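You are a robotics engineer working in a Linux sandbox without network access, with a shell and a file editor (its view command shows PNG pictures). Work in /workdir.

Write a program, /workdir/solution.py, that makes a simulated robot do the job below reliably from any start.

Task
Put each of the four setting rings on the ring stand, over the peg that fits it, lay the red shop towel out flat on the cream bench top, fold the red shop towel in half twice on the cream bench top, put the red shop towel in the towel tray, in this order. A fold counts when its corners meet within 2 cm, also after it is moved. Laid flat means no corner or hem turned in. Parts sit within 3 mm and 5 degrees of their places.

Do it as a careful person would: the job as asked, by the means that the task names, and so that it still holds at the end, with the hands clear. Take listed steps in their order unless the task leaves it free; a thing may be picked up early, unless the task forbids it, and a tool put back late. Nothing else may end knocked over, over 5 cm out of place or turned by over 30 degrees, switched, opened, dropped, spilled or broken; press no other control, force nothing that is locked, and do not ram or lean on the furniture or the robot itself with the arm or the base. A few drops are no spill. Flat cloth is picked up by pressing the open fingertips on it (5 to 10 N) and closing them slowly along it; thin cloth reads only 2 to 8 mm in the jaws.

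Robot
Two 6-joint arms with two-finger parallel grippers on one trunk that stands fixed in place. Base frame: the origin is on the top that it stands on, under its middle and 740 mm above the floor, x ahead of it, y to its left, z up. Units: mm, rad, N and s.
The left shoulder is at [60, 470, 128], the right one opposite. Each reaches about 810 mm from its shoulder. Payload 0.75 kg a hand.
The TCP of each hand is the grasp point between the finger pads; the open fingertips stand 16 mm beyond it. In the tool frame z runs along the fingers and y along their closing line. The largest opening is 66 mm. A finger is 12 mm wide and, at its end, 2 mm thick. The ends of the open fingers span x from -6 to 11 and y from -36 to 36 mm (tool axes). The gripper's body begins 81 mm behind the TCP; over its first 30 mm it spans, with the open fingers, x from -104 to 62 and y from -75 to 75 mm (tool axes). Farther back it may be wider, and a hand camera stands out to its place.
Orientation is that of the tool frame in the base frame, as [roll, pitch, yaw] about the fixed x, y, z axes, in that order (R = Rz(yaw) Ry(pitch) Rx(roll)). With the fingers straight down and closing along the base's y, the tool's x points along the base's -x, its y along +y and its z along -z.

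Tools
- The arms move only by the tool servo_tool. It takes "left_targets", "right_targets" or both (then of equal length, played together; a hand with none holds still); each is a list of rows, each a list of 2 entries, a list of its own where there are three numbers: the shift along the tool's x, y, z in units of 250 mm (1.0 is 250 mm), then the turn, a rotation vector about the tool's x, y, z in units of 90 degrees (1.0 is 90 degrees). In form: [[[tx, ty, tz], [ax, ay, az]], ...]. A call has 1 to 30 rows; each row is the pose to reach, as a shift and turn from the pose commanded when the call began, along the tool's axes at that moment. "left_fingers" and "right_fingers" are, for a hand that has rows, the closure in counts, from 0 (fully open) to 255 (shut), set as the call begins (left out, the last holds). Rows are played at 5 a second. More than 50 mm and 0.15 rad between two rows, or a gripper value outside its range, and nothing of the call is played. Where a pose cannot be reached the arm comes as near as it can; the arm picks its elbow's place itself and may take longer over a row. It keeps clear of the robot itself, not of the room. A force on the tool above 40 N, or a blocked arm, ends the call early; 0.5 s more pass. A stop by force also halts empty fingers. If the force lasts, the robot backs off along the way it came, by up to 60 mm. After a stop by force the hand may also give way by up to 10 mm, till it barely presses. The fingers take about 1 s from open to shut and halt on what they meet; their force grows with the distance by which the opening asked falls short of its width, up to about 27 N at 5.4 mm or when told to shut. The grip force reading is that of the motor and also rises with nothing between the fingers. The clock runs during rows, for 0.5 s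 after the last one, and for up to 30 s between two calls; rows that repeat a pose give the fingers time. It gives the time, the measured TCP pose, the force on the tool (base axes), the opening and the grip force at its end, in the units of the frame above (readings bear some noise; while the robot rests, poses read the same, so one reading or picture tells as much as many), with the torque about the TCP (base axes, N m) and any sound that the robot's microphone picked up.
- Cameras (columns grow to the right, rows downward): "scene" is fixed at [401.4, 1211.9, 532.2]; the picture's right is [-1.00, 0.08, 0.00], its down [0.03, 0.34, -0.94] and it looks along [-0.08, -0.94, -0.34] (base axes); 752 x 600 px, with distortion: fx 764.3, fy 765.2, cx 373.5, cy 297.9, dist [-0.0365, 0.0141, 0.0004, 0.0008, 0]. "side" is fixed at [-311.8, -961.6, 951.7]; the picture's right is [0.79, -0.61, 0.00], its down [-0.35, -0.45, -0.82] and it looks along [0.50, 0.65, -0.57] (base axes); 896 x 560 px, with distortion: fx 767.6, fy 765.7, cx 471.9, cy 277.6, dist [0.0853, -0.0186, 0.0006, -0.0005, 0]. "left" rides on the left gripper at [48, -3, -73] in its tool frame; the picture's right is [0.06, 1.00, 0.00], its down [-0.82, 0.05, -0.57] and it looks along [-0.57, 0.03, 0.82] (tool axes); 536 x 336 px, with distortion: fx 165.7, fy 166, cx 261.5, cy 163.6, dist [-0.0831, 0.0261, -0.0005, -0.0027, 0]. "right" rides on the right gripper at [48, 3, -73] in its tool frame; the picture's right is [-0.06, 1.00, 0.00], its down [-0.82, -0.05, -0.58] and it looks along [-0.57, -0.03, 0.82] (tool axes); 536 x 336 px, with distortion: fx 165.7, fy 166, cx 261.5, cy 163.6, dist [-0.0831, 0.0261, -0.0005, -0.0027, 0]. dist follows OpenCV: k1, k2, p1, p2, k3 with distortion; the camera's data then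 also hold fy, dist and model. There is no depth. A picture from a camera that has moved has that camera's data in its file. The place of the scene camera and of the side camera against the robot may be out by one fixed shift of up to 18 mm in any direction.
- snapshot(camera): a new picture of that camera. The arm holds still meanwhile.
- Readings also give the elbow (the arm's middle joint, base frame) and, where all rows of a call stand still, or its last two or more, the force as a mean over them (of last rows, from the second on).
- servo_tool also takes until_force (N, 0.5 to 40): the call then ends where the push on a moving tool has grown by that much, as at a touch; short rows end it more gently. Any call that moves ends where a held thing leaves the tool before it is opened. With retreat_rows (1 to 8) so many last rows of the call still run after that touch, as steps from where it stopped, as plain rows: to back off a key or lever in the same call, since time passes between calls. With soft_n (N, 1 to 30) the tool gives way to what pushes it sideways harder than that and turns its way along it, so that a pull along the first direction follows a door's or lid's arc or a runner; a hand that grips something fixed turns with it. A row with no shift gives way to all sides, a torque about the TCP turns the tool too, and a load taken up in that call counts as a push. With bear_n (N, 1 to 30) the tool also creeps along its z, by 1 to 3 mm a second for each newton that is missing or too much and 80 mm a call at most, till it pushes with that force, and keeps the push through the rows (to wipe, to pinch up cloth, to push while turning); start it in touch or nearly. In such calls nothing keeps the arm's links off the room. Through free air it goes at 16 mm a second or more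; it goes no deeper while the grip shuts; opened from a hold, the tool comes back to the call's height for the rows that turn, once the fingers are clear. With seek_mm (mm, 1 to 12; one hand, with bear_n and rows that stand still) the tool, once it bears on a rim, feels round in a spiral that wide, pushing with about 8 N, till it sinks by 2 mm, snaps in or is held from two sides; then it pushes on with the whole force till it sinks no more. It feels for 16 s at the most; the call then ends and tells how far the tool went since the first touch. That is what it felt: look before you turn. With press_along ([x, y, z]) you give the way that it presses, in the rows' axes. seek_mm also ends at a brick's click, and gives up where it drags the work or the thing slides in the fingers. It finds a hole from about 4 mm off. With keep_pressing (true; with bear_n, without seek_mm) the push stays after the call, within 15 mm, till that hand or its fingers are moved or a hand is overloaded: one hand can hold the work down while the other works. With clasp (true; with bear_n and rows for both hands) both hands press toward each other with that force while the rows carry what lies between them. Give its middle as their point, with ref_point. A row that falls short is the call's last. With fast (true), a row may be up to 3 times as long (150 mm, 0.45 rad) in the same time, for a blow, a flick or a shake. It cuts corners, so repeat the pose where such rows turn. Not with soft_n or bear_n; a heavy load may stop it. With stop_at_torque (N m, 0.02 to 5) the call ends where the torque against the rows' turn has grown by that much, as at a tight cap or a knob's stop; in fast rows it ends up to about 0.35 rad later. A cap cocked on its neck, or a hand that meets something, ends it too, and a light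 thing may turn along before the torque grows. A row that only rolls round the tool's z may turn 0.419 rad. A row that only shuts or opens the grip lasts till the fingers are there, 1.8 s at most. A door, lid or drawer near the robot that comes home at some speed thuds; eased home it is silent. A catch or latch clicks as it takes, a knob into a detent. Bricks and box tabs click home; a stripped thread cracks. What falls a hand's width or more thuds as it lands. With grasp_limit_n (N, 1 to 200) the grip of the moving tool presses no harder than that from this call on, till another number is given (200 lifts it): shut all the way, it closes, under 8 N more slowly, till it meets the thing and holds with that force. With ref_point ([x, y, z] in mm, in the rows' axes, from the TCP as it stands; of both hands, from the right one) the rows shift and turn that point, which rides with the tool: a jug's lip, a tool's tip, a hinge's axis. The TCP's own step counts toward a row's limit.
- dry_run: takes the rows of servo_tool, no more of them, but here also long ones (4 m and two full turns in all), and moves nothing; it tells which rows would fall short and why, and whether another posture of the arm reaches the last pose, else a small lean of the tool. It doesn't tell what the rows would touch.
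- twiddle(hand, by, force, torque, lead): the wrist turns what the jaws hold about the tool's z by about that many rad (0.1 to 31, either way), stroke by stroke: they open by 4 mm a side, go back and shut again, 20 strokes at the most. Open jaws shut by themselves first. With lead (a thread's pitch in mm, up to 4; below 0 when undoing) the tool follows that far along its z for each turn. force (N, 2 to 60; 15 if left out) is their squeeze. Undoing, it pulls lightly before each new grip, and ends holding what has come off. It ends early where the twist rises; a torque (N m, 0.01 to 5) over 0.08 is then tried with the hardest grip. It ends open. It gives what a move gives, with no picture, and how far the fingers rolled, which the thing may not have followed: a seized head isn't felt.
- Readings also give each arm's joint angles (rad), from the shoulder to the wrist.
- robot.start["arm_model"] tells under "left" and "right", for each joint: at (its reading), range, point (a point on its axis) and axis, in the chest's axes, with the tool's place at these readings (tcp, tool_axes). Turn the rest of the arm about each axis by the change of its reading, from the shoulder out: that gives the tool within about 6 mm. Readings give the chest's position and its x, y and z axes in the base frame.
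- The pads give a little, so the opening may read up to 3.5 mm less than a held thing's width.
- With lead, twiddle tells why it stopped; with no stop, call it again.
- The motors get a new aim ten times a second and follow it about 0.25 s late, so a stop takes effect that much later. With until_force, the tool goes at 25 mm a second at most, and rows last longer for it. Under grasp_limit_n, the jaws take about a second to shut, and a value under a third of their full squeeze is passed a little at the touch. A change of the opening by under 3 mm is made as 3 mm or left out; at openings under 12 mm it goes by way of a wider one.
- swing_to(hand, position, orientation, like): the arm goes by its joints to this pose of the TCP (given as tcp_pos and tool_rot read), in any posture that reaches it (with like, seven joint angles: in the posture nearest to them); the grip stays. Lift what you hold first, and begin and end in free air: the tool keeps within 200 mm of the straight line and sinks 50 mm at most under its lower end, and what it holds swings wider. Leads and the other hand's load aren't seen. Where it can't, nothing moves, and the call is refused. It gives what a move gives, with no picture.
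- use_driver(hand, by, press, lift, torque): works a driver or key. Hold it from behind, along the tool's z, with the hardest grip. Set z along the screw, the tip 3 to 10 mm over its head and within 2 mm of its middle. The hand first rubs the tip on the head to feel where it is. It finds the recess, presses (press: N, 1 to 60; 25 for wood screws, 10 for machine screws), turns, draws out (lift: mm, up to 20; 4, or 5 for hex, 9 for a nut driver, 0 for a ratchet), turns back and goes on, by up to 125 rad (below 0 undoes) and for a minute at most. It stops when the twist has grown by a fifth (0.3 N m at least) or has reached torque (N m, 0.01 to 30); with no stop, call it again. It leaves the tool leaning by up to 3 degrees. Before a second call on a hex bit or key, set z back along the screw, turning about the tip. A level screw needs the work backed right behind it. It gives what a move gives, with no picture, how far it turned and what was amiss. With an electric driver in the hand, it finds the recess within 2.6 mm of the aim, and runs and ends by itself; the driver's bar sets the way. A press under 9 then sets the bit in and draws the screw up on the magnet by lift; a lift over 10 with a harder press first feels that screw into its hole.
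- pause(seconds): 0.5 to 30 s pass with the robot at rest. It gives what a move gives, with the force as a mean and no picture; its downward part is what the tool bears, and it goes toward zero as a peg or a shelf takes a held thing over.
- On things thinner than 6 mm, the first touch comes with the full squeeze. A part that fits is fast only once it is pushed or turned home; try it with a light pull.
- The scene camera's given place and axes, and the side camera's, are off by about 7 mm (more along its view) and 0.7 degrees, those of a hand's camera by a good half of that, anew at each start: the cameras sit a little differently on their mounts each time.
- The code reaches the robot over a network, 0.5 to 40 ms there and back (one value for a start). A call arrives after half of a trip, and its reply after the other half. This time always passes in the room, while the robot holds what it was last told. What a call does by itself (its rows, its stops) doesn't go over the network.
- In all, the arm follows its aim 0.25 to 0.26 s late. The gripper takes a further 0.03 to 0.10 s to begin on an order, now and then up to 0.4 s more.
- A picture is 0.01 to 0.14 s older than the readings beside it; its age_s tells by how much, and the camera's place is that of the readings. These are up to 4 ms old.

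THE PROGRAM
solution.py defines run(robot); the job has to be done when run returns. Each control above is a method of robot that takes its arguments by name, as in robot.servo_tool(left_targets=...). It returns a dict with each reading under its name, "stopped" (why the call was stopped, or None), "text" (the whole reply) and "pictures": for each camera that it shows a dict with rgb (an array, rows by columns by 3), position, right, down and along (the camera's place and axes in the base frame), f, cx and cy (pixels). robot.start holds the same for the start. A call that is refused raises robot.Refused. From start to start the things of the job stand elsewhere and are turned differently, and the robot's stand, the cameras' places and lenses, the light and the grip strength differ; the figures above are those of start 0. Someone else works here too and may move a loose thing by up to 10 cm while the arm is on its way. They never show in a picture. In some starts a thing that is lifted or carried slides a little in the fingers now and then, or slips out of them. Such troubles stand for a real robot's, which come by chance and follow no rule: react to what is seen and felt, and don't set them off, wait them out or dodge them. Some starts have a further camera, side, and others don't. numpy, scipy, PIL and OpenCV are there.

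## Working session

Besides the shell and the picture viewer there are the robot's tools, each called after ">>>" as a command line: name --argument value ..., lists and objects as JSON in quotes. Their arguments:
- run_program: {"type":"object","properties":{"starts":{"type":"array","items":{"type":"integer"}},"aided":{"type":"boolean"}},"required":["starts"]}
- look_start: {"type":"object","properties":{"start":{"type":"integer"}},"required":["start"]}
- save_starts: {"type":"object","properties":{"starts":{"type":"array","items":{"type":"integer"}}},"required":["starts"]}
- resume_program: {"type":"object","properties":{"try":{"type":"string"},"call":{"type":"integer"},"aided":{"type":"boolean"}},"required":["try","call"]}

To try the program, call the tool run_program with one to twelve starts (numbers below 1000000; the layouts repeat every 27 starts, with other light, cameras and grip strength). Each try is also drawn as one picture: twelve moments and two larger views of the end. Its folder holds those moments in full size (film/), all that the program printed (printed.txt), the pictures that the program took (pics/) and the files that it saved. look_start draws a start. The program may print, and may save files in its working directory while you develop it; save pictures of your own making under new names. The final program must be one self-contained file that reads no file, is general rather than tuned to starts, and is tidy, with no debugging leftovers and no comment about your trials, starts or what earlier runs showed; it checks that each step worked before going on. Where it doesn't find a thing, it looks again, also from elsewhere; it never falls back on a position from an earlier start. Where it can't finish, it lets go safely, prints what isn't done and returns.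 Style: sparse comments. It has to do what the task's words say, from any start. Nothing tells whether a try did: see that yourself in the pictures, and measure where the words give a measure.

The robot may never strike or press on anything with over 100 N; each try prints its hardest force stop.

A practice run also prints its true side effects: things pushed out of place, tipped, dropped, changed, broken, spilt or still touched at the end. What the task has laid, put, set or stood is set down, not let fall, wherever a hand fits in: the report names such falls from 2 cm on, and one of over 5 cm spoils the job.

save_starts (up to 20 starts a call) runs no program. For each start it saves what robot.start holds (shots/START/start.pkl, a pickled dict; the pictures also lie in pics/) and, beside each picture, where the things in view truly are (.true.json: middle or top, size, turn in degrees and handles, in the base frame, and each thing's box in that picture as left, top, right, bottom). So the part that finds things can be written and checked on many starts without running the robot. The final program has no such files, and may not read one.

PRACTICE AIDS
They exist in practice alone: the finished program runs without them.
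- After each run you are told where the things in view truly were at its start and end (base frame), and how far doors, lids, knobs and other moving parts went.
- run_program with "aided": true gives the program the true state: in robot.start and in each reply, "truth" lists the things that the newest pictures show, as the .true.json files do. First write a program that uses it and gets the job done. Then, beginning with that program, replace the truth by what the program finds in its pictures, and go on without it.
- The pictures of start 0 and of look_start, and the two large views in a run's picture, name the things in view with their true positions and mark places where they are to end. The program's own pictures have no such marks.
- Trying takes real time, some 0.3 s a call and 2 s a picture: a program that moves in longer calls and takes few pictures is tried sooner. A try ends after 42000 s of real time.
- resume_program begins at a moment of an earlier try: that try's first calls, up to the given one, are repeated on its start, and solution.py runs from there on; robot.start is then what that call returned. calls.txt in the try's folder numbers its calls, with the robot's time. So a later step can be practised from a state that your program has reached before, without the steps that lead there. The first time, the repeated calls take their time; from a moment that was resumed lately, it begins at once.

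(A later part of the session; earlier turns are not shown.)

```bash
cd /workdir && cat src/a_core.py && cat src/e_shape.py
```

```text
"""Rings onto their pegs, then spread, fold and stow the shop towel."""
import itertools

import cv2
import numpy as np
from scipy.optimize import least_squares
from scipy.spatial.transform import Rotation

cv2.setNumThreads(1)

HANDS = ("left", "right")
JOINTS = [0, 1, 3, 4, 5, 6]
UP = np.array([0.0, 0.0, 1.0])
OPEN = 66.0
TIP = 16.0
CLEAR = 125.0


class Trouble(Exception):
    """A step did not work out."""


class Lost(Trouble):
    """A thing is not where it was."""


class Missed(Trouble):
    """The fingers shut on nothing."""


class Refusal(Trouble):
    """The robot would not make a move."""


# ---------------------------------------------------------------- geometry

def rot(v):
    return cv2.Rodrigues(np.asarray(v, float))[0]


def rot_y(a):
    c, s = np.cos(a), np.sin(a)
    return np.array([[c, 0, s], [0, 1, 0], [-s, 0, c]])


def rot_z(a):
    c, s = np.cos(a), np.sin(a)
    return np.array([[c, -s, 0], [s, c, 0], [0, 0, 1]])


def turn_of(R):
    return Rotation.from_matrix(R).as_rotvec()


def pose(p, R):
    T = np.eye(4)
    T[:3, :3], T[:3, 3] = R, p
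    return T


def invert(T):
    return pose(-T[:3, :3].T @ T[:3, 3], T[:3, :3].T)


def carry(T, points):
    return np.asarray(points, float) @ T[:3, :3].T + T[:3, 3]


def shifted(T, d):
    return pose(T[:3, 3] + d, T[:3, :3])


def blend(A, B, t):
    R = A[:3, :3] @ rot(t * turn_of(A[:3, :3].T @ B[:3, :3]))
    return pose(A[:3, 3] + t * (B[:3, 3] - A[:3, 3]), R)


def gap(A, B):
    """Distance and angle between two poses."""
    c = (np.sum(A[:3, :3] * B[:3, :3]) - 1) / 2
    return norm(A[:3, 3] - B[:3, 3]), np.arccos(np.clip(c, -1, 1))


def norm(v):
    return np.linalg.norm(v, axis=-1)


def unit(v):
    v = np.asarray(v, float)
    return v / np.maximum(norm(v), 1e-9)[..., None]


def way(a):
    return np.stack([np.cos(a), np.sin(a)], -1)


def bearing(v):
    return np.arctan2(v[..., 1], v[..., 0])


def wrap(a):
    return (a + np.pi) % (2 * np.pi) - np.pi


def across(v):
    return np.stack([-v[..., 1], v[..., 0]], -1)


def at(xy, z):
    xy = np.asarray(xy, float)[..., :2]
    return np.concatenate([xy, np.broadcast_to(z, xy.shape[:-1])[..., None]], -1)


def frame(place):
    """The pose of a thing that stands at (x, y, turn)."""
    return pose(at(place, 0.0), rot_z(place[2]))


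def compass(n):
    return way(np.arange(n) * 2 * np.pi / n)


def attitude(heading, lean=0.0, toward=None):
    """Fingers down, camera facing `heading`, fingers leaning by `lean` to `toward`."""
    toward = heading if toward is None else toward
    return rot_z(toward) @ rot_y(-lean) @ rot_z(heading - toward) @ np.diag([-1.0, 1.0, -1.0])


# ---------------------------------------------------------------- arms

class Arm:
    """Kinematics of one arm, its calibration and what it was last told."""

    def __init__(self, name, start):
        model = start["arm_model"][name]
        points = np.array(model["point"])[JOINTS]
        q = np.array(model["at"])[JOINTS]
        self.name = name
        self.limits = np.array(model["range"])[JOINTS]
        self.sign = np.sign(model["axis"][0][2])
        self.shoulder = points[1] + start["chest position"]
        self.upper = (rot_z(self.sign * q[0]) @ rot_y(q[1])).T @ (points[2] - points[1]) * [1, 0, 1]
        self.fore = norm(points[4] - points[2])
        self.hand = norm(np.array(model["tcp"]) - points[4])
        self.rest = pose(self.shoulder * [1, 1, 0] + [260, 0, 280], attitude(0.0))
        self.offset = np.zeros(6)
        self.mount_given = None
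        self.mount_error = np.eye(4)
        self.read(start)
        self.forget_command()

    def read(self, reply):
        R = Rotation.from_euler("xyz", reply[self.name + "_tool_rot"]).as_matrix()
        self.reading = pose(reply[self.name + "_tcp_pos"], R)
        self.q = self.joints(self.reading)
        self.force = np.array(reply.get(self.name + "_mean force", reply[self.name + "_contact_force"]))
        self.width = reply[self.name + "_gripper_width"]

    def forget_command(self):
        self.command = self.q - (self.play(self.q, 1) + self.play(self.q, -1)) / 2
        self.in_step = False

    def strayed(self):
        lag = self.q - self.command
        return np.any(lag < self.play(self.q, 1) - 0.06) or np.any(lag > self.play(self.q, -1) + 0.06)

    def tool(self, q):
        base = rot_z(self.sign * q[0])
        elbow = base @ rot_y(q[1] + q[2])
        R = elbow @ rot_z(self.sign * q[3]) @ rot_y(q[4]) @ rot_z(self.sign * q[5])
        p = self.shoulder + base @ rot_y(q[1]) @ self.upper + elbow[:, 2] * self.fore + R[:, 2] * self.hand
        return pose(p, R)

    def joints(self, T):
        w = T[:3, 3] - self.hand * T[:3, 2] - self.shoulder
        a, b, d = norm(self.upper), self.fore, norm(w)
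        crank = np.arctan2(self.upper[0], self.upper[2])
        bend = np.arccos(np.clip((d * d - a * a - b * b) / (2 * a * b), -1, 1))
        slope = np.arctan2(np.hypot(w[0], w[1]), w[2]) - np.arctan2(b * np.sin(bend), a + b * np.cos(bend))
        swing = np.arctan2(w[1], w[0])
        R = (rot_z(swing) @ rot_y(slope + bend)).T @ T[:3, :3]
        roll, pitch = np.arctan2(R[1, 2], R[0, 2]), np.arccos(np.clip(R[2, 2], -1, 1))
        spin = np.arctan2(R[2, 1], -R[2, 0])
        return np.array([self.sign * swing, slope - crank, bend + crank, self.sign * roll, pitch, self.sign * spin])

    def stretch(self, T):
        return norm(T[:3, 3] - self.hand * T[:3, 2] - self.shoulder)

    def reaches(self, T, stretch=586.0):
        if not 170 < self.stretch(T) < stretch:
            return False
        q, margin = self.joints(T) - self.offset, np.array([0.1, 0.05, 0.1, 0.1, 0.08, 0.18])
        inside = np.all(q > self.limits[:, 0] + margin) and np.all(q < self.limits[:, 1] - margin)
        return bool(inside and q[4] > 0.15 and abs(q[3]) < 1.9)

    def can_follow(self, route):
        """Whether all poses are in reach, without a joint having to swing round between them."""
        q = np.array([self.joints(T) for T in route])
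        return all(self.reaches(T, 600) for T in route[1:]) and np.abs(np.diff(q, axis=0)).max() < 2.0

    def play(self, q, direction):
        """How far each joint stays off its command after moving that way."""
        out = norm((rot_y(q[1]) @ self.upper + rot_y(q[1] + q[2])[:, 2] * self.fore)[:1])
        rising = np.array([-3.0, 2.0, -1.0, -3.0, -4.0, -4.0])
        falling = np.array([3.0, 0.085 * out, 16.0, 3.0, 4.0, 4.0])
        return np.where(np.asarray(direction) > 0, rising, falling) / 1000

    @property
    def true(self):
        return self.tool(self.q + self.offset)

    @property
    def mount(self):
        return self.mount_given @ self.mount_error

    def outward(self, p):
        return bearing(np.asarray(p, float)[:2] - self.shoulder[:2])

    def span(self, p):
        return norm(np.asarray(p, float)[..., :2] - self.shoulder[:2])


class Rig:
    """Moves and pictures, all in calibrated poses."""

    def __init__(self, robot):
        self.robot = robot
        self.arms = {h: Arm(h, robot.start) for h in HANDS}
        self.stopped = None
        for h, arm in self.arms.items():
            arm.mount_given = invert(arm.reading) @ View(robot.start["pictures"][h]).T

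    def call(self, tool, **arguments):
        try:
            reply = getattr(self.robot, tool)(**arguments)
        except self.robot.Refused as refusal:
            raise Refusal(str(refusal))
        for arm in self.arms.values():
            arm.read(reply)
        self.stopped = reply["stopped"]
        return reply

    def pause(self, seconds=0.5):
        self.call("pause", seconds=seconds)

    def look(self, hand):
        view = View(self.robot.snapshot(camera=hand)["pictures"][hand])
        view.arm = arm = self.arms[hand]
        view.q = arm.joints(view.T @ invert(arm.mount_given))
        view.width = arm.width
        view.place()
        dbg_view(view)  #DBG
        return view

    def send(self, paths, widths=None, **options):
        """Play joint commands as rows."""
        rows = max(len(p) for p in paths.values())
        paths = {h: list(p) + [p[-1]] * (rows - len(p)) for h, p in paths.items()}
        for first in range(0, rows, 30):
            arguments = dict(options)
            for h, path in paths.items():
                arm = self.arms[h]
                back = invert(arm.tool(arm.command))
                steps = [back @ arm.tool(q) for q in path[first:first + 30]]
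                arguments[h + "_targets"] = [
                    [(D[:3, 3] / 250).tolist(), (turn_of(D[:3, :3]) / (np.pi / 2)).tolist()] for D in steps]
                if widths and h in widths:
                    arguments[h + "_fingers"] = int(round(255 * (1 - np.clip(widths[h] / OPEN, 0, 1))))
            self.call("servo_tool", **arguments)
            for h, path in paths.items():
                self.arms[h].command = path[first:first + 30][-1]
                dbg_stray(self.arms[h], options)  #DBG
                if self.stopped or "bear_n" in options or self.arms[h].strayed():
                    self.arms[h].forget_command()
            if self.stopped:
                raise Trouble(self.stopped)

    def follow(self, paths, rest=1, **options):
        """Follow true joint paths, leading each joint by its play."""
        commands = {}
        for h, path in paths.items():
            arm = self.arms[h]
            last, lag, commands[h] = arm.q, arm.q - arm.command, []
            for q in path:
                q = q - arm.offset
                step = q - last
                if np.abs(step).max() > 1.0:
                    raise Refusal("the wrist can't follow that way")
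                room = np.minimum(4 * np.abs(step), 0.02)
                lag = lag + np.clip(arm.play(q, step) - lag, -room, room)
                commands[h].append(q - lag)
                last = q
            commands[h] += commands[h][-1:] * rest
        self.send(self.within_row_limits(commands), **options)

    def within_row_limits(self, commands):
        rows = max(len(p) for p in commands.values())
        paths = {h: [self.arms[h].command] + p + p[-1:] * (rows - len(p)) for h, p in commands.items()}
        out = {h: [] for h in paths}
        for k in range(rows):
            gaps = [gap(self.arms[h].tool(p[k]), self.arms[h].tool(p[k + 1])) for h, p in paths.items()]
            n = int(max(max(d / 47, a / 0.14) for d, a in gaps)) + 1
            for h, p in paths.items():
                out[h] += [p[k] + (p[k + 1] - p[k]) * (i + 1) / n for i in range(n)]
        return out

    def move(self, goals, step=30.0, **options):
        """Straight moves through one pose or a list of poses a hand, the hands in time."""
        goals = {h: [self.arms[h].true] + (g if isinstance(g, list) else [g]) for h, g in goals.items()}
        paths = {h: [] for h in goals}
        for k in range(len(next(iter(goals.values()))) - 1):
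            gaps = [gap(g[k], g[k + 1]) for g in goals.values()]
            n = int(max(max(d / step, a / 0.11) for d, a in gaps)) + 1
            for h, g in goals.items():
                paths[h] += [self.arms[h].joints(blend(g[k], g[k + 1], (i + 1) / n)) for i in range(n)]
        self.follow(paths, **options)

    def travel(self, goals, floor=0.0, step=42.0, **options):
        """Go by the joints, rising to `floor` first and coming down from it last."""
        routes = {}
        for h, goal in goals.items():
            arm = self.arms[h]
            routes[h] = [arm.true, self.raised(arm, arm.true, floor), self.raised(arm, goal, floor), goal]
        if not all(self.arms[h].in_step for h in goals):
            self.move({h: r[1] for h, r in routes.items()})
            for h in goals:
                self.get_in_step(h)
                routes[h][0] = routes[h][1] = self.arms[h].true
        paths = {h: [] for h in goals}
        for k in range(3):
            ends = {h: [self.arms[h].joints(T) for T in r[k:k + 2]] for h, r in routes.items()}
            size = max(max(gap(r[k], r[k + 1])[0] / step, np.abs(ends[h][1] - ends[h][0]).max() / 0.125)
                       for h, r in routes.items())
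            n = int(np.ceil(size - 0.05))
            for h, (a, b) in ends.items():
                for i in range(n):
                    t = (i + 1) / n
                    on_line = self.arms[h].joints(blend(routes[h][k], routes[h][k + 1], t))
                    paths[h].append(a + (b - a) * t if k == 1 else on_line)
        if not next(iter(paths.values())):
            paths = {h: [self.arms[h].joints(goal)] for h, goal in goals.items()}
        self.follow(paths, **options)

    @staticmethod
    def raised(arm, T, z):
        """The pose lifted to height z, drawn toward the shoulder as far as reach demands."""
        if T[2, 3] >= z:
            return T
        T = pose(at(T[:3, 3], z), T[:3, :3])
        for _ in range(40):
            if arm.stretch(T) < 598:
                break
            T = shifted(T, -5 * at(way(arm.outward(T[:3, 3])), 0))
        return T

    def get_in_step(self, hand, goal=None):
        """Rows count from the commanded pose, which only an absolute move makes known."""
        arm = self.arms[hand]
        if goal is None and arm.in_step:
            return
        q = arm.command
        if goal is not None:
            q = arm.joints(goal) - arm.offset
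            q = q - arm.play(q, q - arm.q)
        T = arm.tool(q)
        try:
            self.call("swing_to", hand=hand, position=T[:3, 3].tolist(), like=np.insert(q, 2, 0.0).tolist(),
                      orientation=Rotation.from_matrix(T[:3, :3]).as_euler("xyz").tolist())
        except Refusal:
            dbg('swing refused')  #DBG
            return None if goal is None else self.move({hand: goal}, step=10)
        arm.command, arm.in_step = q, True
        if self.stopped:
            arm.forget_command()
            raise Trouble(self.stopped)

    def creep(self, hand, goals):
        """Go through close-set poses one call each, learning the joints' play on the way."""
        arm, joint, extra = self.arms[hand], np.arange(6), np.zeros((2, 6))
        for goal in goals:
            q = arm.joints(goal) - arm.offset
            step = q - arm.q
            moving, side = np.abs(step) * [450, 450, 380, 200, 200, 60] > 0.25, (step > 0).astype(int)
            lag, expected = arm.q - arm.command, arm.play(q, step)
            command = np.where(moving, q - expected - extra[side, joint], arm.command)
            n = int(gap(arm.true, goal)[0] / 6) + 1
            first = arm.command + np.where(moving, lag - expected - extra[side, joint], 0) * 0.7
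            rows = [first + (command - first) * (k + 1) / n for k in range(n)]
            self.send(self.within_row_limits({hand: rows + rows[-1:]}))
            extra[side, joint] = np.where(moving, arm.q - arm.command - expected, extra[side, joint])
            dbg('    creep', arm.true[:3, 3] - goal[:3, 3], np.degrees(gap(arm.true, goal)[1]), 'F', arm.force)  #DBG

    def grip(self, widths, rows=5, **options):
        self.send({h: [self.arms[h].command] * rows for h in widths}, widths, **options)

    def press(self, hand, force, rows=4, wiggle=0.0, twist=0.0):
        """Bear straight down, circling and twisting a little if asked."""
        arm = self.arms[hand]
        T, t = arm.tool(arm.command), np.linspace(0, 1, rows)
        circle = way(5 * np.pi * t) * np.minimum(1, 3 * np.minimum(t, 1 - t))[:, None]
        path = [arm.joints(pose(T[:3, 3] + at(wiggle * d, 0), rot_z(twist * d[0]) @ T[:3, :3])) for d in circle]
        self.send({hand: path}, bear_n=force, press_along=(-T[2, :3]).tolist())

    def make_room(self, hand):
        """Send the other arm to its resting place."""
        for h, arm in self.arms.items():
            if h != hand and gap(arm.true, arm.rest)[0] > 40:
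                self.travel({h: arm.rest}, floor=CLEAR, rest=0)


# ---------------------------------------------------------------- pictures

class View:
    """One picture with its camera."""

    def __init__(self, picture):
        self.rgb = np.ascontiguousarray(picture["rgb"])
        self.K = np.array([[picture["f"], 0, picture["cx"]],
                           [0, picture.get("fy", picture["f"]), picture["cy"]], [0, 0, 1.0]])
        self.dist = np.array(picture.get("dist", np.zeros(5)), float)
        u, _, v = np.linalg.svd(np.array([picture["right"], picture["down"], picture["along"]], float).T)
        self.T = pose(picture["position"], u @ v)
        self.arm = self.q = self.width = self.tool = self.bench = None

    def place(self):
        self.tool = self.arm.tool(self.q + self.arm.offset)
        self.T = self.tool @ self.arm.mount

    @property
    def eye(self):
        return self.T[:3, 3]

    def project(self, points):
        c = (np.asarray(points, np.float32) - self.eye.astype(np.float32)) @ self.T[:3, :3].astype(np.float32)
        z = np.maximum(c[..., 2], 1e-3)
        x, y = c[..., 0] / z, c[..., 1] / z
        lost = (x * x + y * y > 6) | (z < 1)
        x, y = np.where(lost, 0, x), np.where(lost, 0, y)
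        r = x * x + y * y
        k1, k2, p1, p2, k3 = self.dist.tolist()
        g = 1 + r * (k1 + r * (k2 + r * k3))
        u = (x * g + 2 * p1 * x * y + p2 * (r + 2 * x * x)) * float(self.K[0, 0]) + float(self.K[0, 2])
        v = (y * g + p1 * (r + 2 * y * y) + 2 * p2 * x * y) * float(self.K[1, 1]) + float(self.K[1, 2])
        return np.stack([np.where(lost, -999, u), np.where(lost, -999, v)], -1)

    def rays(self, pixels):
        pixels = np.asarray(pixels, float)
        n = cv2.undistortPointsIter(pixels.reshape(-1, 1, 2), self.K, self.dist, None, None, (3, 20, 1e-6))
        return at(n.reshape(pixels.shape), 1.0) @ self.T[:3, :3].T

    def hit(self, pixels, z=0.0):
        d = self.rays(pixels)
        return self.eye + d * ((z - self.eye[2]) / np.minimum(d[..., 2], -1e-3))[..., None]

    def sample(self, image, points, outside=0):
        uv = self.project(points)
        flat = uv if uv.ndim == 3 else uv.reshape(1, -1, 2)
        out = cv2.remap(image, flat, None, cv2.INTER_LINEAR, borderValue=(outside,) * 4)
        return out.reshape(uv.shape[:-1] + image.shape[2:])

    def grain(self, points):
        """Size on the bench of one pixel, in mm."""
        depth = np.abs((points - self.eye) @ self.T[:3, 2])
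        return depth / self.K[0, 0] * np.sqrt(depth / self.eye[2])

    def tones(self, blur=0.7):
        """Log brightness, redness and blueness against the bench's own colour."""
        log = np.log(cv2.GaussianBlur(self.rgb.astype(np.float32), (0, 0), blur) + 6)
        tone = np.stack([log.mean(2), log[..., 0] - log[..., 1], log[..., 2] - log[..., 1]], -1)
        if self.bench is None:
            t = tone[::4, ::4].reshape(-1, 3)
            h, w = tone.shape[:2]
            p = self.hit(np.stack(np.meshgrid(np.arange(0, w, 4), np.arange(0, h, 4)), -1).reshape(-1, 2))
            pale = (np.abs(t[:, 1]) < 0.25) & (np.abs(t[:, 2] + 0.15) < 0.35) & (t[:, 0] > np.log(60))
            near = pale & (p[:, 0] > 0) & (p[:, 0] < 660) & (np.abs(p[:, 1]) < 530)
            chosen = t[near] if near.sum() > 100 else t[pale] if pale.any() else t
            self.bench = np.median(chosen, 0)
        return tone - self.bench

    def unhidden(self, blur=0.7):
        """The tones, unknown where the robot hides the scene."""
        tone = self.tones(blur)
        light, red, blue = np.moveaxis(self.tones(1.3), -1, 0)
        dark = (np.abs(red) < 0.2) & (np.abs(blue) < 0.35) & ((light < -1.25) | (light < -0.6) & (blue > 0.045))
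        labels = cv2.connectedComponents(dark.astype(np.uint8))[1]
        rim = np.unique(np.r_[labels[0], labels[-1], labels[:, 0], labels[:, -1]])
        tone[grow(grow(np.isin(labels, rim[rim > 0]), 6), -3)] = np.nan
        return tone

    def cover(self, points):
        """Mask of the hull of some points in the picture."""
        hull = cv2.convexHull(np.round(self.project(points)).astype(np.int32).reshape(-1, 2))
        return cv2.fillConvexPoly(np.zeros(self.rgb.shape[:2], np.uint8), hull, 1) > 0


class Grid:
    """A regular raster over the bench; rows run along x and columns along y."""

    def __init__(self, low, high, cell):
        self.low, self.cell = np.array(low, float), cell
        axes = [np.arange(a, b, cell, dtype=np.float32) for a, b in zip(low, high)]
        self.xy = np.stack(np.meshgrid(*axes, indexing="ij"), -1)
        self.shape = self.xy.shape[:2]

    def points(self, z=0.0):
        return at(self.xy, z).astype(np.float32)

    def place(self, index):
        return self.low + np.asarray(index, float) * self.cell

    def value(self, image, xy, outside=0):
        index = ((np.asarray(xy)[..., 1::-1] - self.low[::-1]) / self.cell).astype(np.float32)
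        flat = index if index.ndim == 3 else index.reshape(1, -1, 2)
        out = cv2.remap(np.asarray(image, np.float32), flat, None, cv2.INTER_LINEAR, borderValue=(outside,) * 4)
        return out.reshape(index.shape[:-1] + image.shape[2:])

    def polygon(self, corners):
        mask = np.zeros(self.shape, np.uint8)
        index = (np.asarray(corners)[:, 1::-1] - self.low[::-1]) / self.cell
        return cv2.fillPoly(mask, [np.round(index * 16).astype(np.int32)], 1, shift=4) > 0


def blur(image, sigma):
    return cv2.GaussianBlur(np.asarray(image, np.float32), (0, 0), sigma)


def grow(mask, radius):
    """Dilate, or erode for a negative radius."""
    disc = cv2.getStructuringElement(cv2.MORPH_ELLIPSE, (2 * abs(radius) + 1,) * 2)
    return (cv2.dilate if radius > 0 else cv2.erode)(mask.astype(np.uint8), disc) > 0


def largest(mask):
    n, labels, stats, _ = cv2.connectedComponentsWithStats(mask.astype(np.uint8))
    return labels == 1 + np.argmax(stats[1:, cv2.CC_STAT_AREA]) if n > 1 else mask


# ---------------------------------------------------------------- the towel's outline

SIDE = 308.0


class Shape:
    """The towel as seen from above, with the four-cornered figure that fits it best."""

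    def __init__(self, views, world, z=2.0):
        grid = Grid(world.low, world.high, 1.5)
        points, total, weights = grid.points(z), 0.0, 1e-12
        for view in views:
            tone = view.sample(view.unhidden(0.5), points, np.nan)
            weight = np.isfinite(tone[..., 0]) * (view.eye[2] / norm(points - view.eye)) ** 10 / view.eye[2] ** 2
            total, weights = total + np.nan_to_num(tone) * weight[..., None], weights + weight
        mask = largest(grow(grow(is_red(total / weights[..., None]), 2), -2))
        if mask.sum() * grid.cell ** 2 < 4000:
            raise Lost("can't see the towel")
        rim = max(cv2.findContours(mask.astype(np.uint8), cv2.RETR_EXTERNAL, cv2.CHAIN_APPROX_NONE)[0], key=len)
        self.rim = grid.place(rim[:, 0, ::-1])
        self.grid, self.mask = grid, grid.polygon(self.rim)
        self.hidden = self.rim[grid.value(grow(weights < 1e-11, 3), self.rim) > 0.5]
        self.inside = grid.xy[self.mask]
        self.centre, self.area = self.inside.mean(0), len(self.inside) * (grid.cell / SIDE) ** 2
        turn = rectangle_of(grid, self.mask)[0][2]
        self.corners = np.array([self.extreme(way(turn + (k + 0.5) * np.pi / 2)) for k in range(4)])
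        self.sides = [Side(self.rim, self.corners[k - 1], self.corners[k]) for k in range(4)]
        dbg_shape(self, total / weights[..., None])  #DBG

    def extreme(self, direction):
        reach = self.rim @ direction
        return self.rim[reach > reach.max() - 1.2].mean(0) + 2 * direction

    def side(self, direction):
        return max(self.sides, key=lambda side: side.out @ direction)

    def straights(self):
        """Fairly straight stretches of the outline that are no longer than a hem."""
        bends = np.vstack([cv2.approxPolyDP(self.rim.astype(np.float32), 5, True)[:, 0], self.corners])
        sides = [Side(self.rim, a, b) for a, b in itertools.permutations(bends, 2) if 205 < norm(a - b) < SIDE + 20]
        return [side for side in sides if side.bow < 22 and np.ptp(side.s[np.abs(side.t) < 22]) < SIDE + 30]

    def depth(self, xy):
        inner = cv2.distanceTransform(self.mask.astype(np.uint8), cv2.DIST_L2, 5) * self.grid.cell
        return self.grid.value(inner, xy)

    def beside(self, tip, turn, ear, width):
        """A spot just inside the outline, `ear` from a tip going one way round, and the way out there."""
        rim = np.roll(self.rim, -norm(self.rim - tip).argmin(), 0)[::turn]
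        first, last = [np.argmax(norm(rim - tip) > ear + d * width / 2) for d in (-1, 1)]
        ends, out = rim[[first, last]], across(unit(rim[last] - rim[first]))
        spots = [(self.depth(ends - inset * d).min(), ends.mean(0) - inset * d, d)
                 for d in (out, -out) for inset in (6, 10, 14)]
        return max(spots, key=lambda spot: spot[0])

    def box(self):
        """Where the lines of the four sides meet."""
        lines = [side.line() for side in self.sides]
        return np.array([np.linalg.lstsq([a[:2], b[:2]], [a[2], b[2]], rcond=None)[0]
                         for a, b in zip(lines, lines[1:] + lines[:1])])

    def measure(self):
        """The lengths of the sides, the most that a corner lacks and the most that a side strays."""
        box = self.box()
        lacks = max(norm(self.rim - corner).min() for corner in box)
        strays = max(Side(self.rim, box[k - 1], box[k]).bow for k in range(4))
        return norm(box - np.roll(box, 1, 0)), lacks, strays

    def is_flat(self):
        lengths, lacks, strays = self.measure()
        return lengths.min() > 296 and lengths.max() < 325 and max(lacks, strays) < 13


class Side:
    """A stretch of the outline between two corners, counterclockwise."""

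    def __init__(self, rim, start, end):
        self.start, self.length, self.along = start, norm(end - start), unit(end - start)
        self.out = -across(self.along)
        self.s, self.t = (rim - start) @ self.along, (rim - start) @ self.out
        self.bow = max(abs(self.offset(s)) for s in np.linspace(0.04, 0.96, 24) * self.length)

    def offset(self, s):
        near = np.abs(self.s - s) < 2
        return self.t[near].max() if near.any() else -SIDE

    def line(self):
        """Outward normal and offset of the line along the middle of this stretch."""
        s = np.linspace(0.15, 0.85, 20) * self.length
        slope, offset = np.polyfit(s, [self.offset(k) for k in s], 1)
        normal = unit(self.out - slope * self.along)
        return np.r_[normal, normal @ (self.start + offset * self.out)]

    def point(self, s, inset):
        t = np.median([self.offset(s + d) for d in (-14, -7, 0, 7, 14)])
        return self.start + s * self.along + (t - inset) * self.out

    def middle(self, inset):
        """Halfway between the neighbouring sides."""
        s = self.s[(self.t < -10) & (self.t > -45)]
        ends = [part for part in (s[s < self.length / 4], s[s > self.length * 3 / 4]) if len(part)]
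        return self.point(np.mean([np.median(e) for e in ends]) if len(ends) == 2 else self.length / 2, inset)


# middle and half size of the parts of a hand, in its tool frame
HAND_BOXES = np.array([[0, 0, -7, 9, 40, 23], [0, 0, -55, 20, 60, 26], [0, 0, -96, 35, 75, 15],
                       [-62, 0, -115, 63, 25, 35], [32, 0, -90, 32, 20, 25], [0, 0, -185, 42, 42, 75]], float)
HAND_CLOUD = np.vstack([box[:3] + box[3:] * list(itertools.product((-1, 0, 1), repeat=3)) for box in HAND_BOXES])


def hand_gap(A, B):
    """Room between two hands."""
    clouds = np.vstack([carry(invert(A) @ B, HAND_CLOUD), carry(invert(B) @ A, HAND_CLOUD)])
    return solid_gap(np.abs(clouds[:, None] - HAND_BOXES[:, :3]) - HAND_BOXES[:, 3:]).min()


def tip_pose(point, R):
    return pose(np.asarray(point, float) - TIP * R[:, 2], R)


def tip_of(T):
    return carry(T, [0, 0, TIP])


def reaching(arm, point, R):
    """The fingertips at a point, leaning out from the shoulder as far as reach demands."""
    axis = at(across(way(arm.outward(point))), 0)
    for lean in np.arange(0, 1.5, 0.02):
        T = tip_pose(point, rot(-lean * axis) @ R)
        if arm.stretch(T) < 580:
            break
    return T


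def drape(length, travel, low):
    """Distances and heights that bring hanging cloth down while its lower end is kept dragging."""
    t = np.linspace(0, 1, 9)
    return zip(length * np.sin(t * np.pi / 2) + (travel - length) * t, low + (length - low) * np.cos(t * np.pi / 2))
```

```bash
cd /workdir && cat dev/xlib.py dev/x_t1.py dev/x_e5.py dev/dbg.py dev/go.sh dev/last.sh dev/build.py
```

```text
def resume(robot,path):
    return restore(robot,Rig,Arm,path)
def stage(T,what,shape):
    C=corners(); D=norm(C[:,None]-C[None]); D2=norm(C[:,None,:2]-C[None,:,:2])
    dbg('STAGE',what,C.astype(int).tolist(),'nearest',np.sort(D,1)[:,1].round(),'max3 %.0f max2 %.0f'%(D.max(),D2.max()),'open',truth('red shop towel').get('lies_open')); dbg_keep(T,what)
def load(robot,RUN):
    rig,x=resume(robot,RUN); world=World(rig.arms); world.__dict__.update(x['world'])
    return Towel(rig,world,x['place'])
def run(robot):
    import traceback
    dbg('begin',time.strftime('%H:%M:%S'),os.getcwd())
    try: run0(robot)
    except Exception: dbg('CRASH',traceback.format_exc()); print('crash')
def stage(T,what,shape):
    C=corners(); D=norm(C[:,None]-C[None]); D2=norm(C[:,None,:2]-C[None,:,:2])
    dbg('STAGE',what,C.astype(int).tolist(),'nearest',np.sort(D,1)[:,1].round(),'max3 %.0f max2 %.0f'%(D.max(),D2.max()),'open',truth('red shop towel').get('lies_open')); dbg_keep(T,what)
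def cloth(rig,world,rings,shape=None):
    place=np.array([280.0,max(35,world.tray[1]+321.5)])
    T=Towel(rig,world,place)
    if shape is None:
        rings.move_aside(np.array([270,place[1],0]),np.array([280,235])); dbg('ASIDE',world.stand,truth('ring stand'))
        checkpoint(rig,world=world.__dict__,home=rings.home)
    try:
        shape=T.spread(shape or T.search()); stage(T,'flat',shape)
        shape=T.first_fold(shape); stage(T,'fold1',shape)
        shape=T.second_fold(shape); stage(T,'fold2',shape)
        shape=T.stow(shape); stage(T,'tray',shape)
    except Trouble as t: dbg('FAILED',t); T.let_go(); return
    world.heap=None
    dbg('BACK',rings.put_back(),world.stand-rings.home,world.seated); T.park(HANDS)
def run(robot):
    import traceback
    try: run0(robot)
    except Exception: dbg('CRASH',traceback.format_exc()); print('crash')
def run0(robot):
    if 'RUN' in globals():
        rig,x=resume(robot,RUN); world=World(rig.arms); world.__dict__.update(x['world']); rings=Rings(rig,world)
    else:
        robot=Spy(robot); rig=Rig(robot); dbg(time.strftime('%H:%M:%S'))
        views=survey(rig); dbg('cal',calibrate(rig.arms,views))
        world=World(rig.arms); dbg(world.read(views))
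        rings=Rings(rig,world); rings.seat_all(); dbg('RINGS',world.seated)
        checkpoint(rig,world=world.__dict__)
    cloth(rig,world,rings)
def run0(robot):
    T=load(robot,'043_start18/ck_486'); shape=T.look(np.array([312.,-37]),back=195,height=170,z=5)
    shape=T.stow(shape); stage(T,'tray',shape)
import sys, os, pickle, time, cv2, numpy as np
np.set_printoptions(precision=2,suppress=True,linewidth=220)
STATE={'robot':None,'n':0,'truth':None,'t':0,'views':0}
def _f(a):
    if isinstance(a,(float,np.floating)): return '%.2f'%a
    return str(a)
def dbg(*a):
    with open('log.txt','a') as f: print('[%d %.0fs]'%(STATE['n'],STATE['t']),*[_f(x) for x in a],file=f)
def truth(name=None):
    T=STATE.setdefault('things',{})
    return T if name is None else T.get(name)
def _note(r):
    if 'time' in r: STATE['t']=r['time']
    for t in r.get('truth') or []:
        STATE.setdefault('things',{})[t['name']+('_top' if 'top' in t else '')]=t
class Spy:
    def __init__(s,robot): s.r=robot; s.start=robot.start; s.Refused=robot.Refused; _note(robot.start); STATE['robot']=s
    def __getattr__(s,n):
        def f(**k):
            r=getattr(s.r,n)(**k); STATE['n']+=1; _note(r); STATE['last']=r; _text(n,r); return r
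        return f
def dbg_view(v):
    v.call=STATE['n']; v.truth=dict(truth())
    d=dict(call=v.call,hand=v.arm.name,q=v.q,T=v.T,tool=v.tool,K=v.K,dist=v.dist,width=v.width,truth=v.truth,t=STATE['t'],png=cv2.imencode('.png',v.rgb[...,::-1])[1])
    with open('views.pkl','ab') as f: pickle.dump(d,f)
def save(name,obj): pickle.dump(obj,open(name+'.pkl','wb'))
def show(name,img):
    img=np.asarray(img)
    if img.dtype!=np.uint8: img=np.clip(img*255,0,255).astype(np.uint8)
    cv2.imwrite('%04d_%s.png'%(STATE['n'],name),img[...,::-1] if img.ndim==3 else img)
def snap(*cams):
    for c in cams: STATE['robot'].snapshot(camera=c)
def checkpoint(rig,**extra):
    d=dict(arms={h:dict(a.__dict__) for h,a in rig.arms.items()},n=STATE['n'],things=STATE.get('things'),extra=extra)
    save('ck_%d'%STATE['n'],d); save('ck_last',d); dbg('checkpoint',STATE['n'],time.strftime('%H:%M:%S'))
def restore(robot,Rig,Arm,path):
    import glob
    d=pickle.load(open('/workdir/runs/'+path+'.pkl','rb'))
    STATE['things']=d['things'] or {}
    robot=Spy(robot); STATE['n']=d['n']
    rig=Rig.__new__(Rig); rig.robot=robot; rig.stopped=None; rig.arms={}
    for h,x in d['arms'].items(): a=Arm.__new__(Arm); a.__dict__.update(x); rig.arms[h]=a
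    return rig,d['extra']
def towel():
    t=truth('red shop towel'); return {k:t[k] for k in t if k not in('name','box')}
def corners():
    t=truth('red shop towel'); return np.array(t['own_corners']) if t else np.zeros((4,3))
def dbg_shape(s,tone):
    if STATE.get('robot') is None: return
    C=corners(); t=truth('red shop towel') or {}
    dbg('shape area %.2f'%s.area,'len',[int(x.length) for x in s.sides],'bow',[int(x.bow) for x in s.sides],'corners',s.corners.round().astype(int).tolist(),'| true',C.astype(int).tolist(),t.get('lies_open'),t.get('top_z'))
    im=np.clip(np.exp(tone[...,:1]+np.stack([tone[...,1]*2-tone[...,2],-tone[...,1]-tone[...,2],tone[...,2]*2-tone[...,1]],-1)/3)*190,0,255).astype(np.uint8)
    im=np.ascontiguousarray(im); px=lambda p: tuple(np.round((np.array(p)[1::-1]-s.grid.low[::-1])/s.grid.cell).astype(int).tolist())
    for c in s.corners: cv2.circle(im,px(c),3,(0,0,255),1)
    for c in C: cv2.circle(im,px(c),2,(0,255,0),-1)
    j,i=px(s.centre); im=cv2.copyMakeBorder(im,170,170,170,170,0)[i:i+340,j:j+340]
    show('shape',im[::-1,::-1])
def dbg_pinch(what,rig,poses):
    for h,T in poses.items():
        a=rig.arms[h]; tip=lambda T:T[:3,3]+16*T[:3,2]; d=tip(a.true)-tip(T)
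        dbg(' ',what,h,'at',tip(T)[:2].round(),'err',d.round(1),'closing %.1f'%(d@T[:3,1]),'lean %.2f'%np.arccos(-T[2,2]),'F',a.force[2],'w',a.width)
def dbg_keep(t,what):
    checkpoint(t.rig,world=t.world.__dict__,place=t.place,what=what)
def dbg_snap(what):
    r=STATE['robot'].snapshot(camera='scene'); p=r['pictures']['scene']
    show(what,np.ascontiguousarray(p['rgb'][30:430,176:576])); dbg('  '+what,corners().astype(int).tolist())
def VARIANT():
    return int(os.getcwd().split('start')[-1])

def _text(n,r):
    import re
    L=[l for l in r.get('text','').splitlines() if l.strip() and not re.match(r'(time|left_\w+|right_\w+|chest \w+|left_joint angles|right_joint angles|left_mean force|right_mean force|truth)\b',l)]
    if L and n!='snapshot':
        with open('text.txt','a') as f: print('[%d]'%STATE['n'],n,' | '.join(L)[:500],file=f)

def dbg_stray(a,options):
    if 'bear_n' not in options and a.strayed(): dbg('STRAYED',a.name,((a.q-a.command)*1000).round(),'q',a.q,'F',a.force)
def dbg_snap(what,cam='scene'):
    r=STATE['robot'].snapshot(camera=cam); p=r['pictures'][cam]
    im=p['rgb'][30:430,176:576] if cam=='scene' else p['rgb'][60:460,300:700]
    show(what,np.ascontiguousarray(im)); dbg('  '+what,corners().astype(int).tolist())
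def MINE():
    return os.getcwd().split('/')[-1]
def dbg_snap(what,cam='scene'):
    if cam not in STATE['robot'].start['pictures']: cam='scene'
    r=STATE['robot'].snapshot(camera=cam); p=r['pictures'][cam]
    if cam=='scene': im=p['rgb'][30:430,176:576]
    else:
        c=corners().mean(0)-p['position']; z=c@p['along']; u=int(p['cx']+p['f']*(c@p['right'])/z); v=int(p['cy']+p['f']*(c@p['down'])/z)-20
        im=cv2.resize(cv2.copyMakeBorder(p['rgb'],100,100,100,100,0)[v:v+200,u:u+200],None,fx=2,fy=2,interpolation=cv2.INTER_CUBIC)
    show(what,np.ascontiguousarray(im)); dbg('  '+what,corners().astype(int).tolist())
#!/bin/bash
cd /workdir/dev; cat xlib.py $1 > /tmp/x.py; python3 build.py /tmp/x.py; cd /tmp; python3 -c "import sys; sys.path.insert(0,'/workdir'); import solution"
#!/bin/bash
cd /workdir; date; d=$(ls -d runs/* | tail -${1:-1}); for x in $d; do echo $x; grep -v "creep\|checkpoint\|${SKIP:-zzz}" $x/log.txt | cut -c1-${W:-210}; done; python3 dev/mont.py /tmp/m.png ${COLS:-6} ${PX:-300} $(for x in $d; do ls $x/0*.png; done)
import sys,glob,re
final='--final' in sys.argv
extra=[a for a in sys.argv[1:] if not a.startswith('--')]
src=''.join(open(f).read() for f in sorted(glob.glob('/workdir/src/[a-y]_*.py')))
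if final:
    src=''.join(l for l in src.splitlines(True) if '#DBG' not in l)
    src=src.rstrip()+'\n'
else:
    src=src.replace('import itertools\n',"import sys; sys.path.insert(0,'/workdir/dev')\nfrom dbg import *\nimport itertools\n",1)
    open('/workdir/dev/sol.py','w').write(src)
    for e in extra: src+='\n'+open(e).read()
open('/workdir/solution.py','w').write(src)
```

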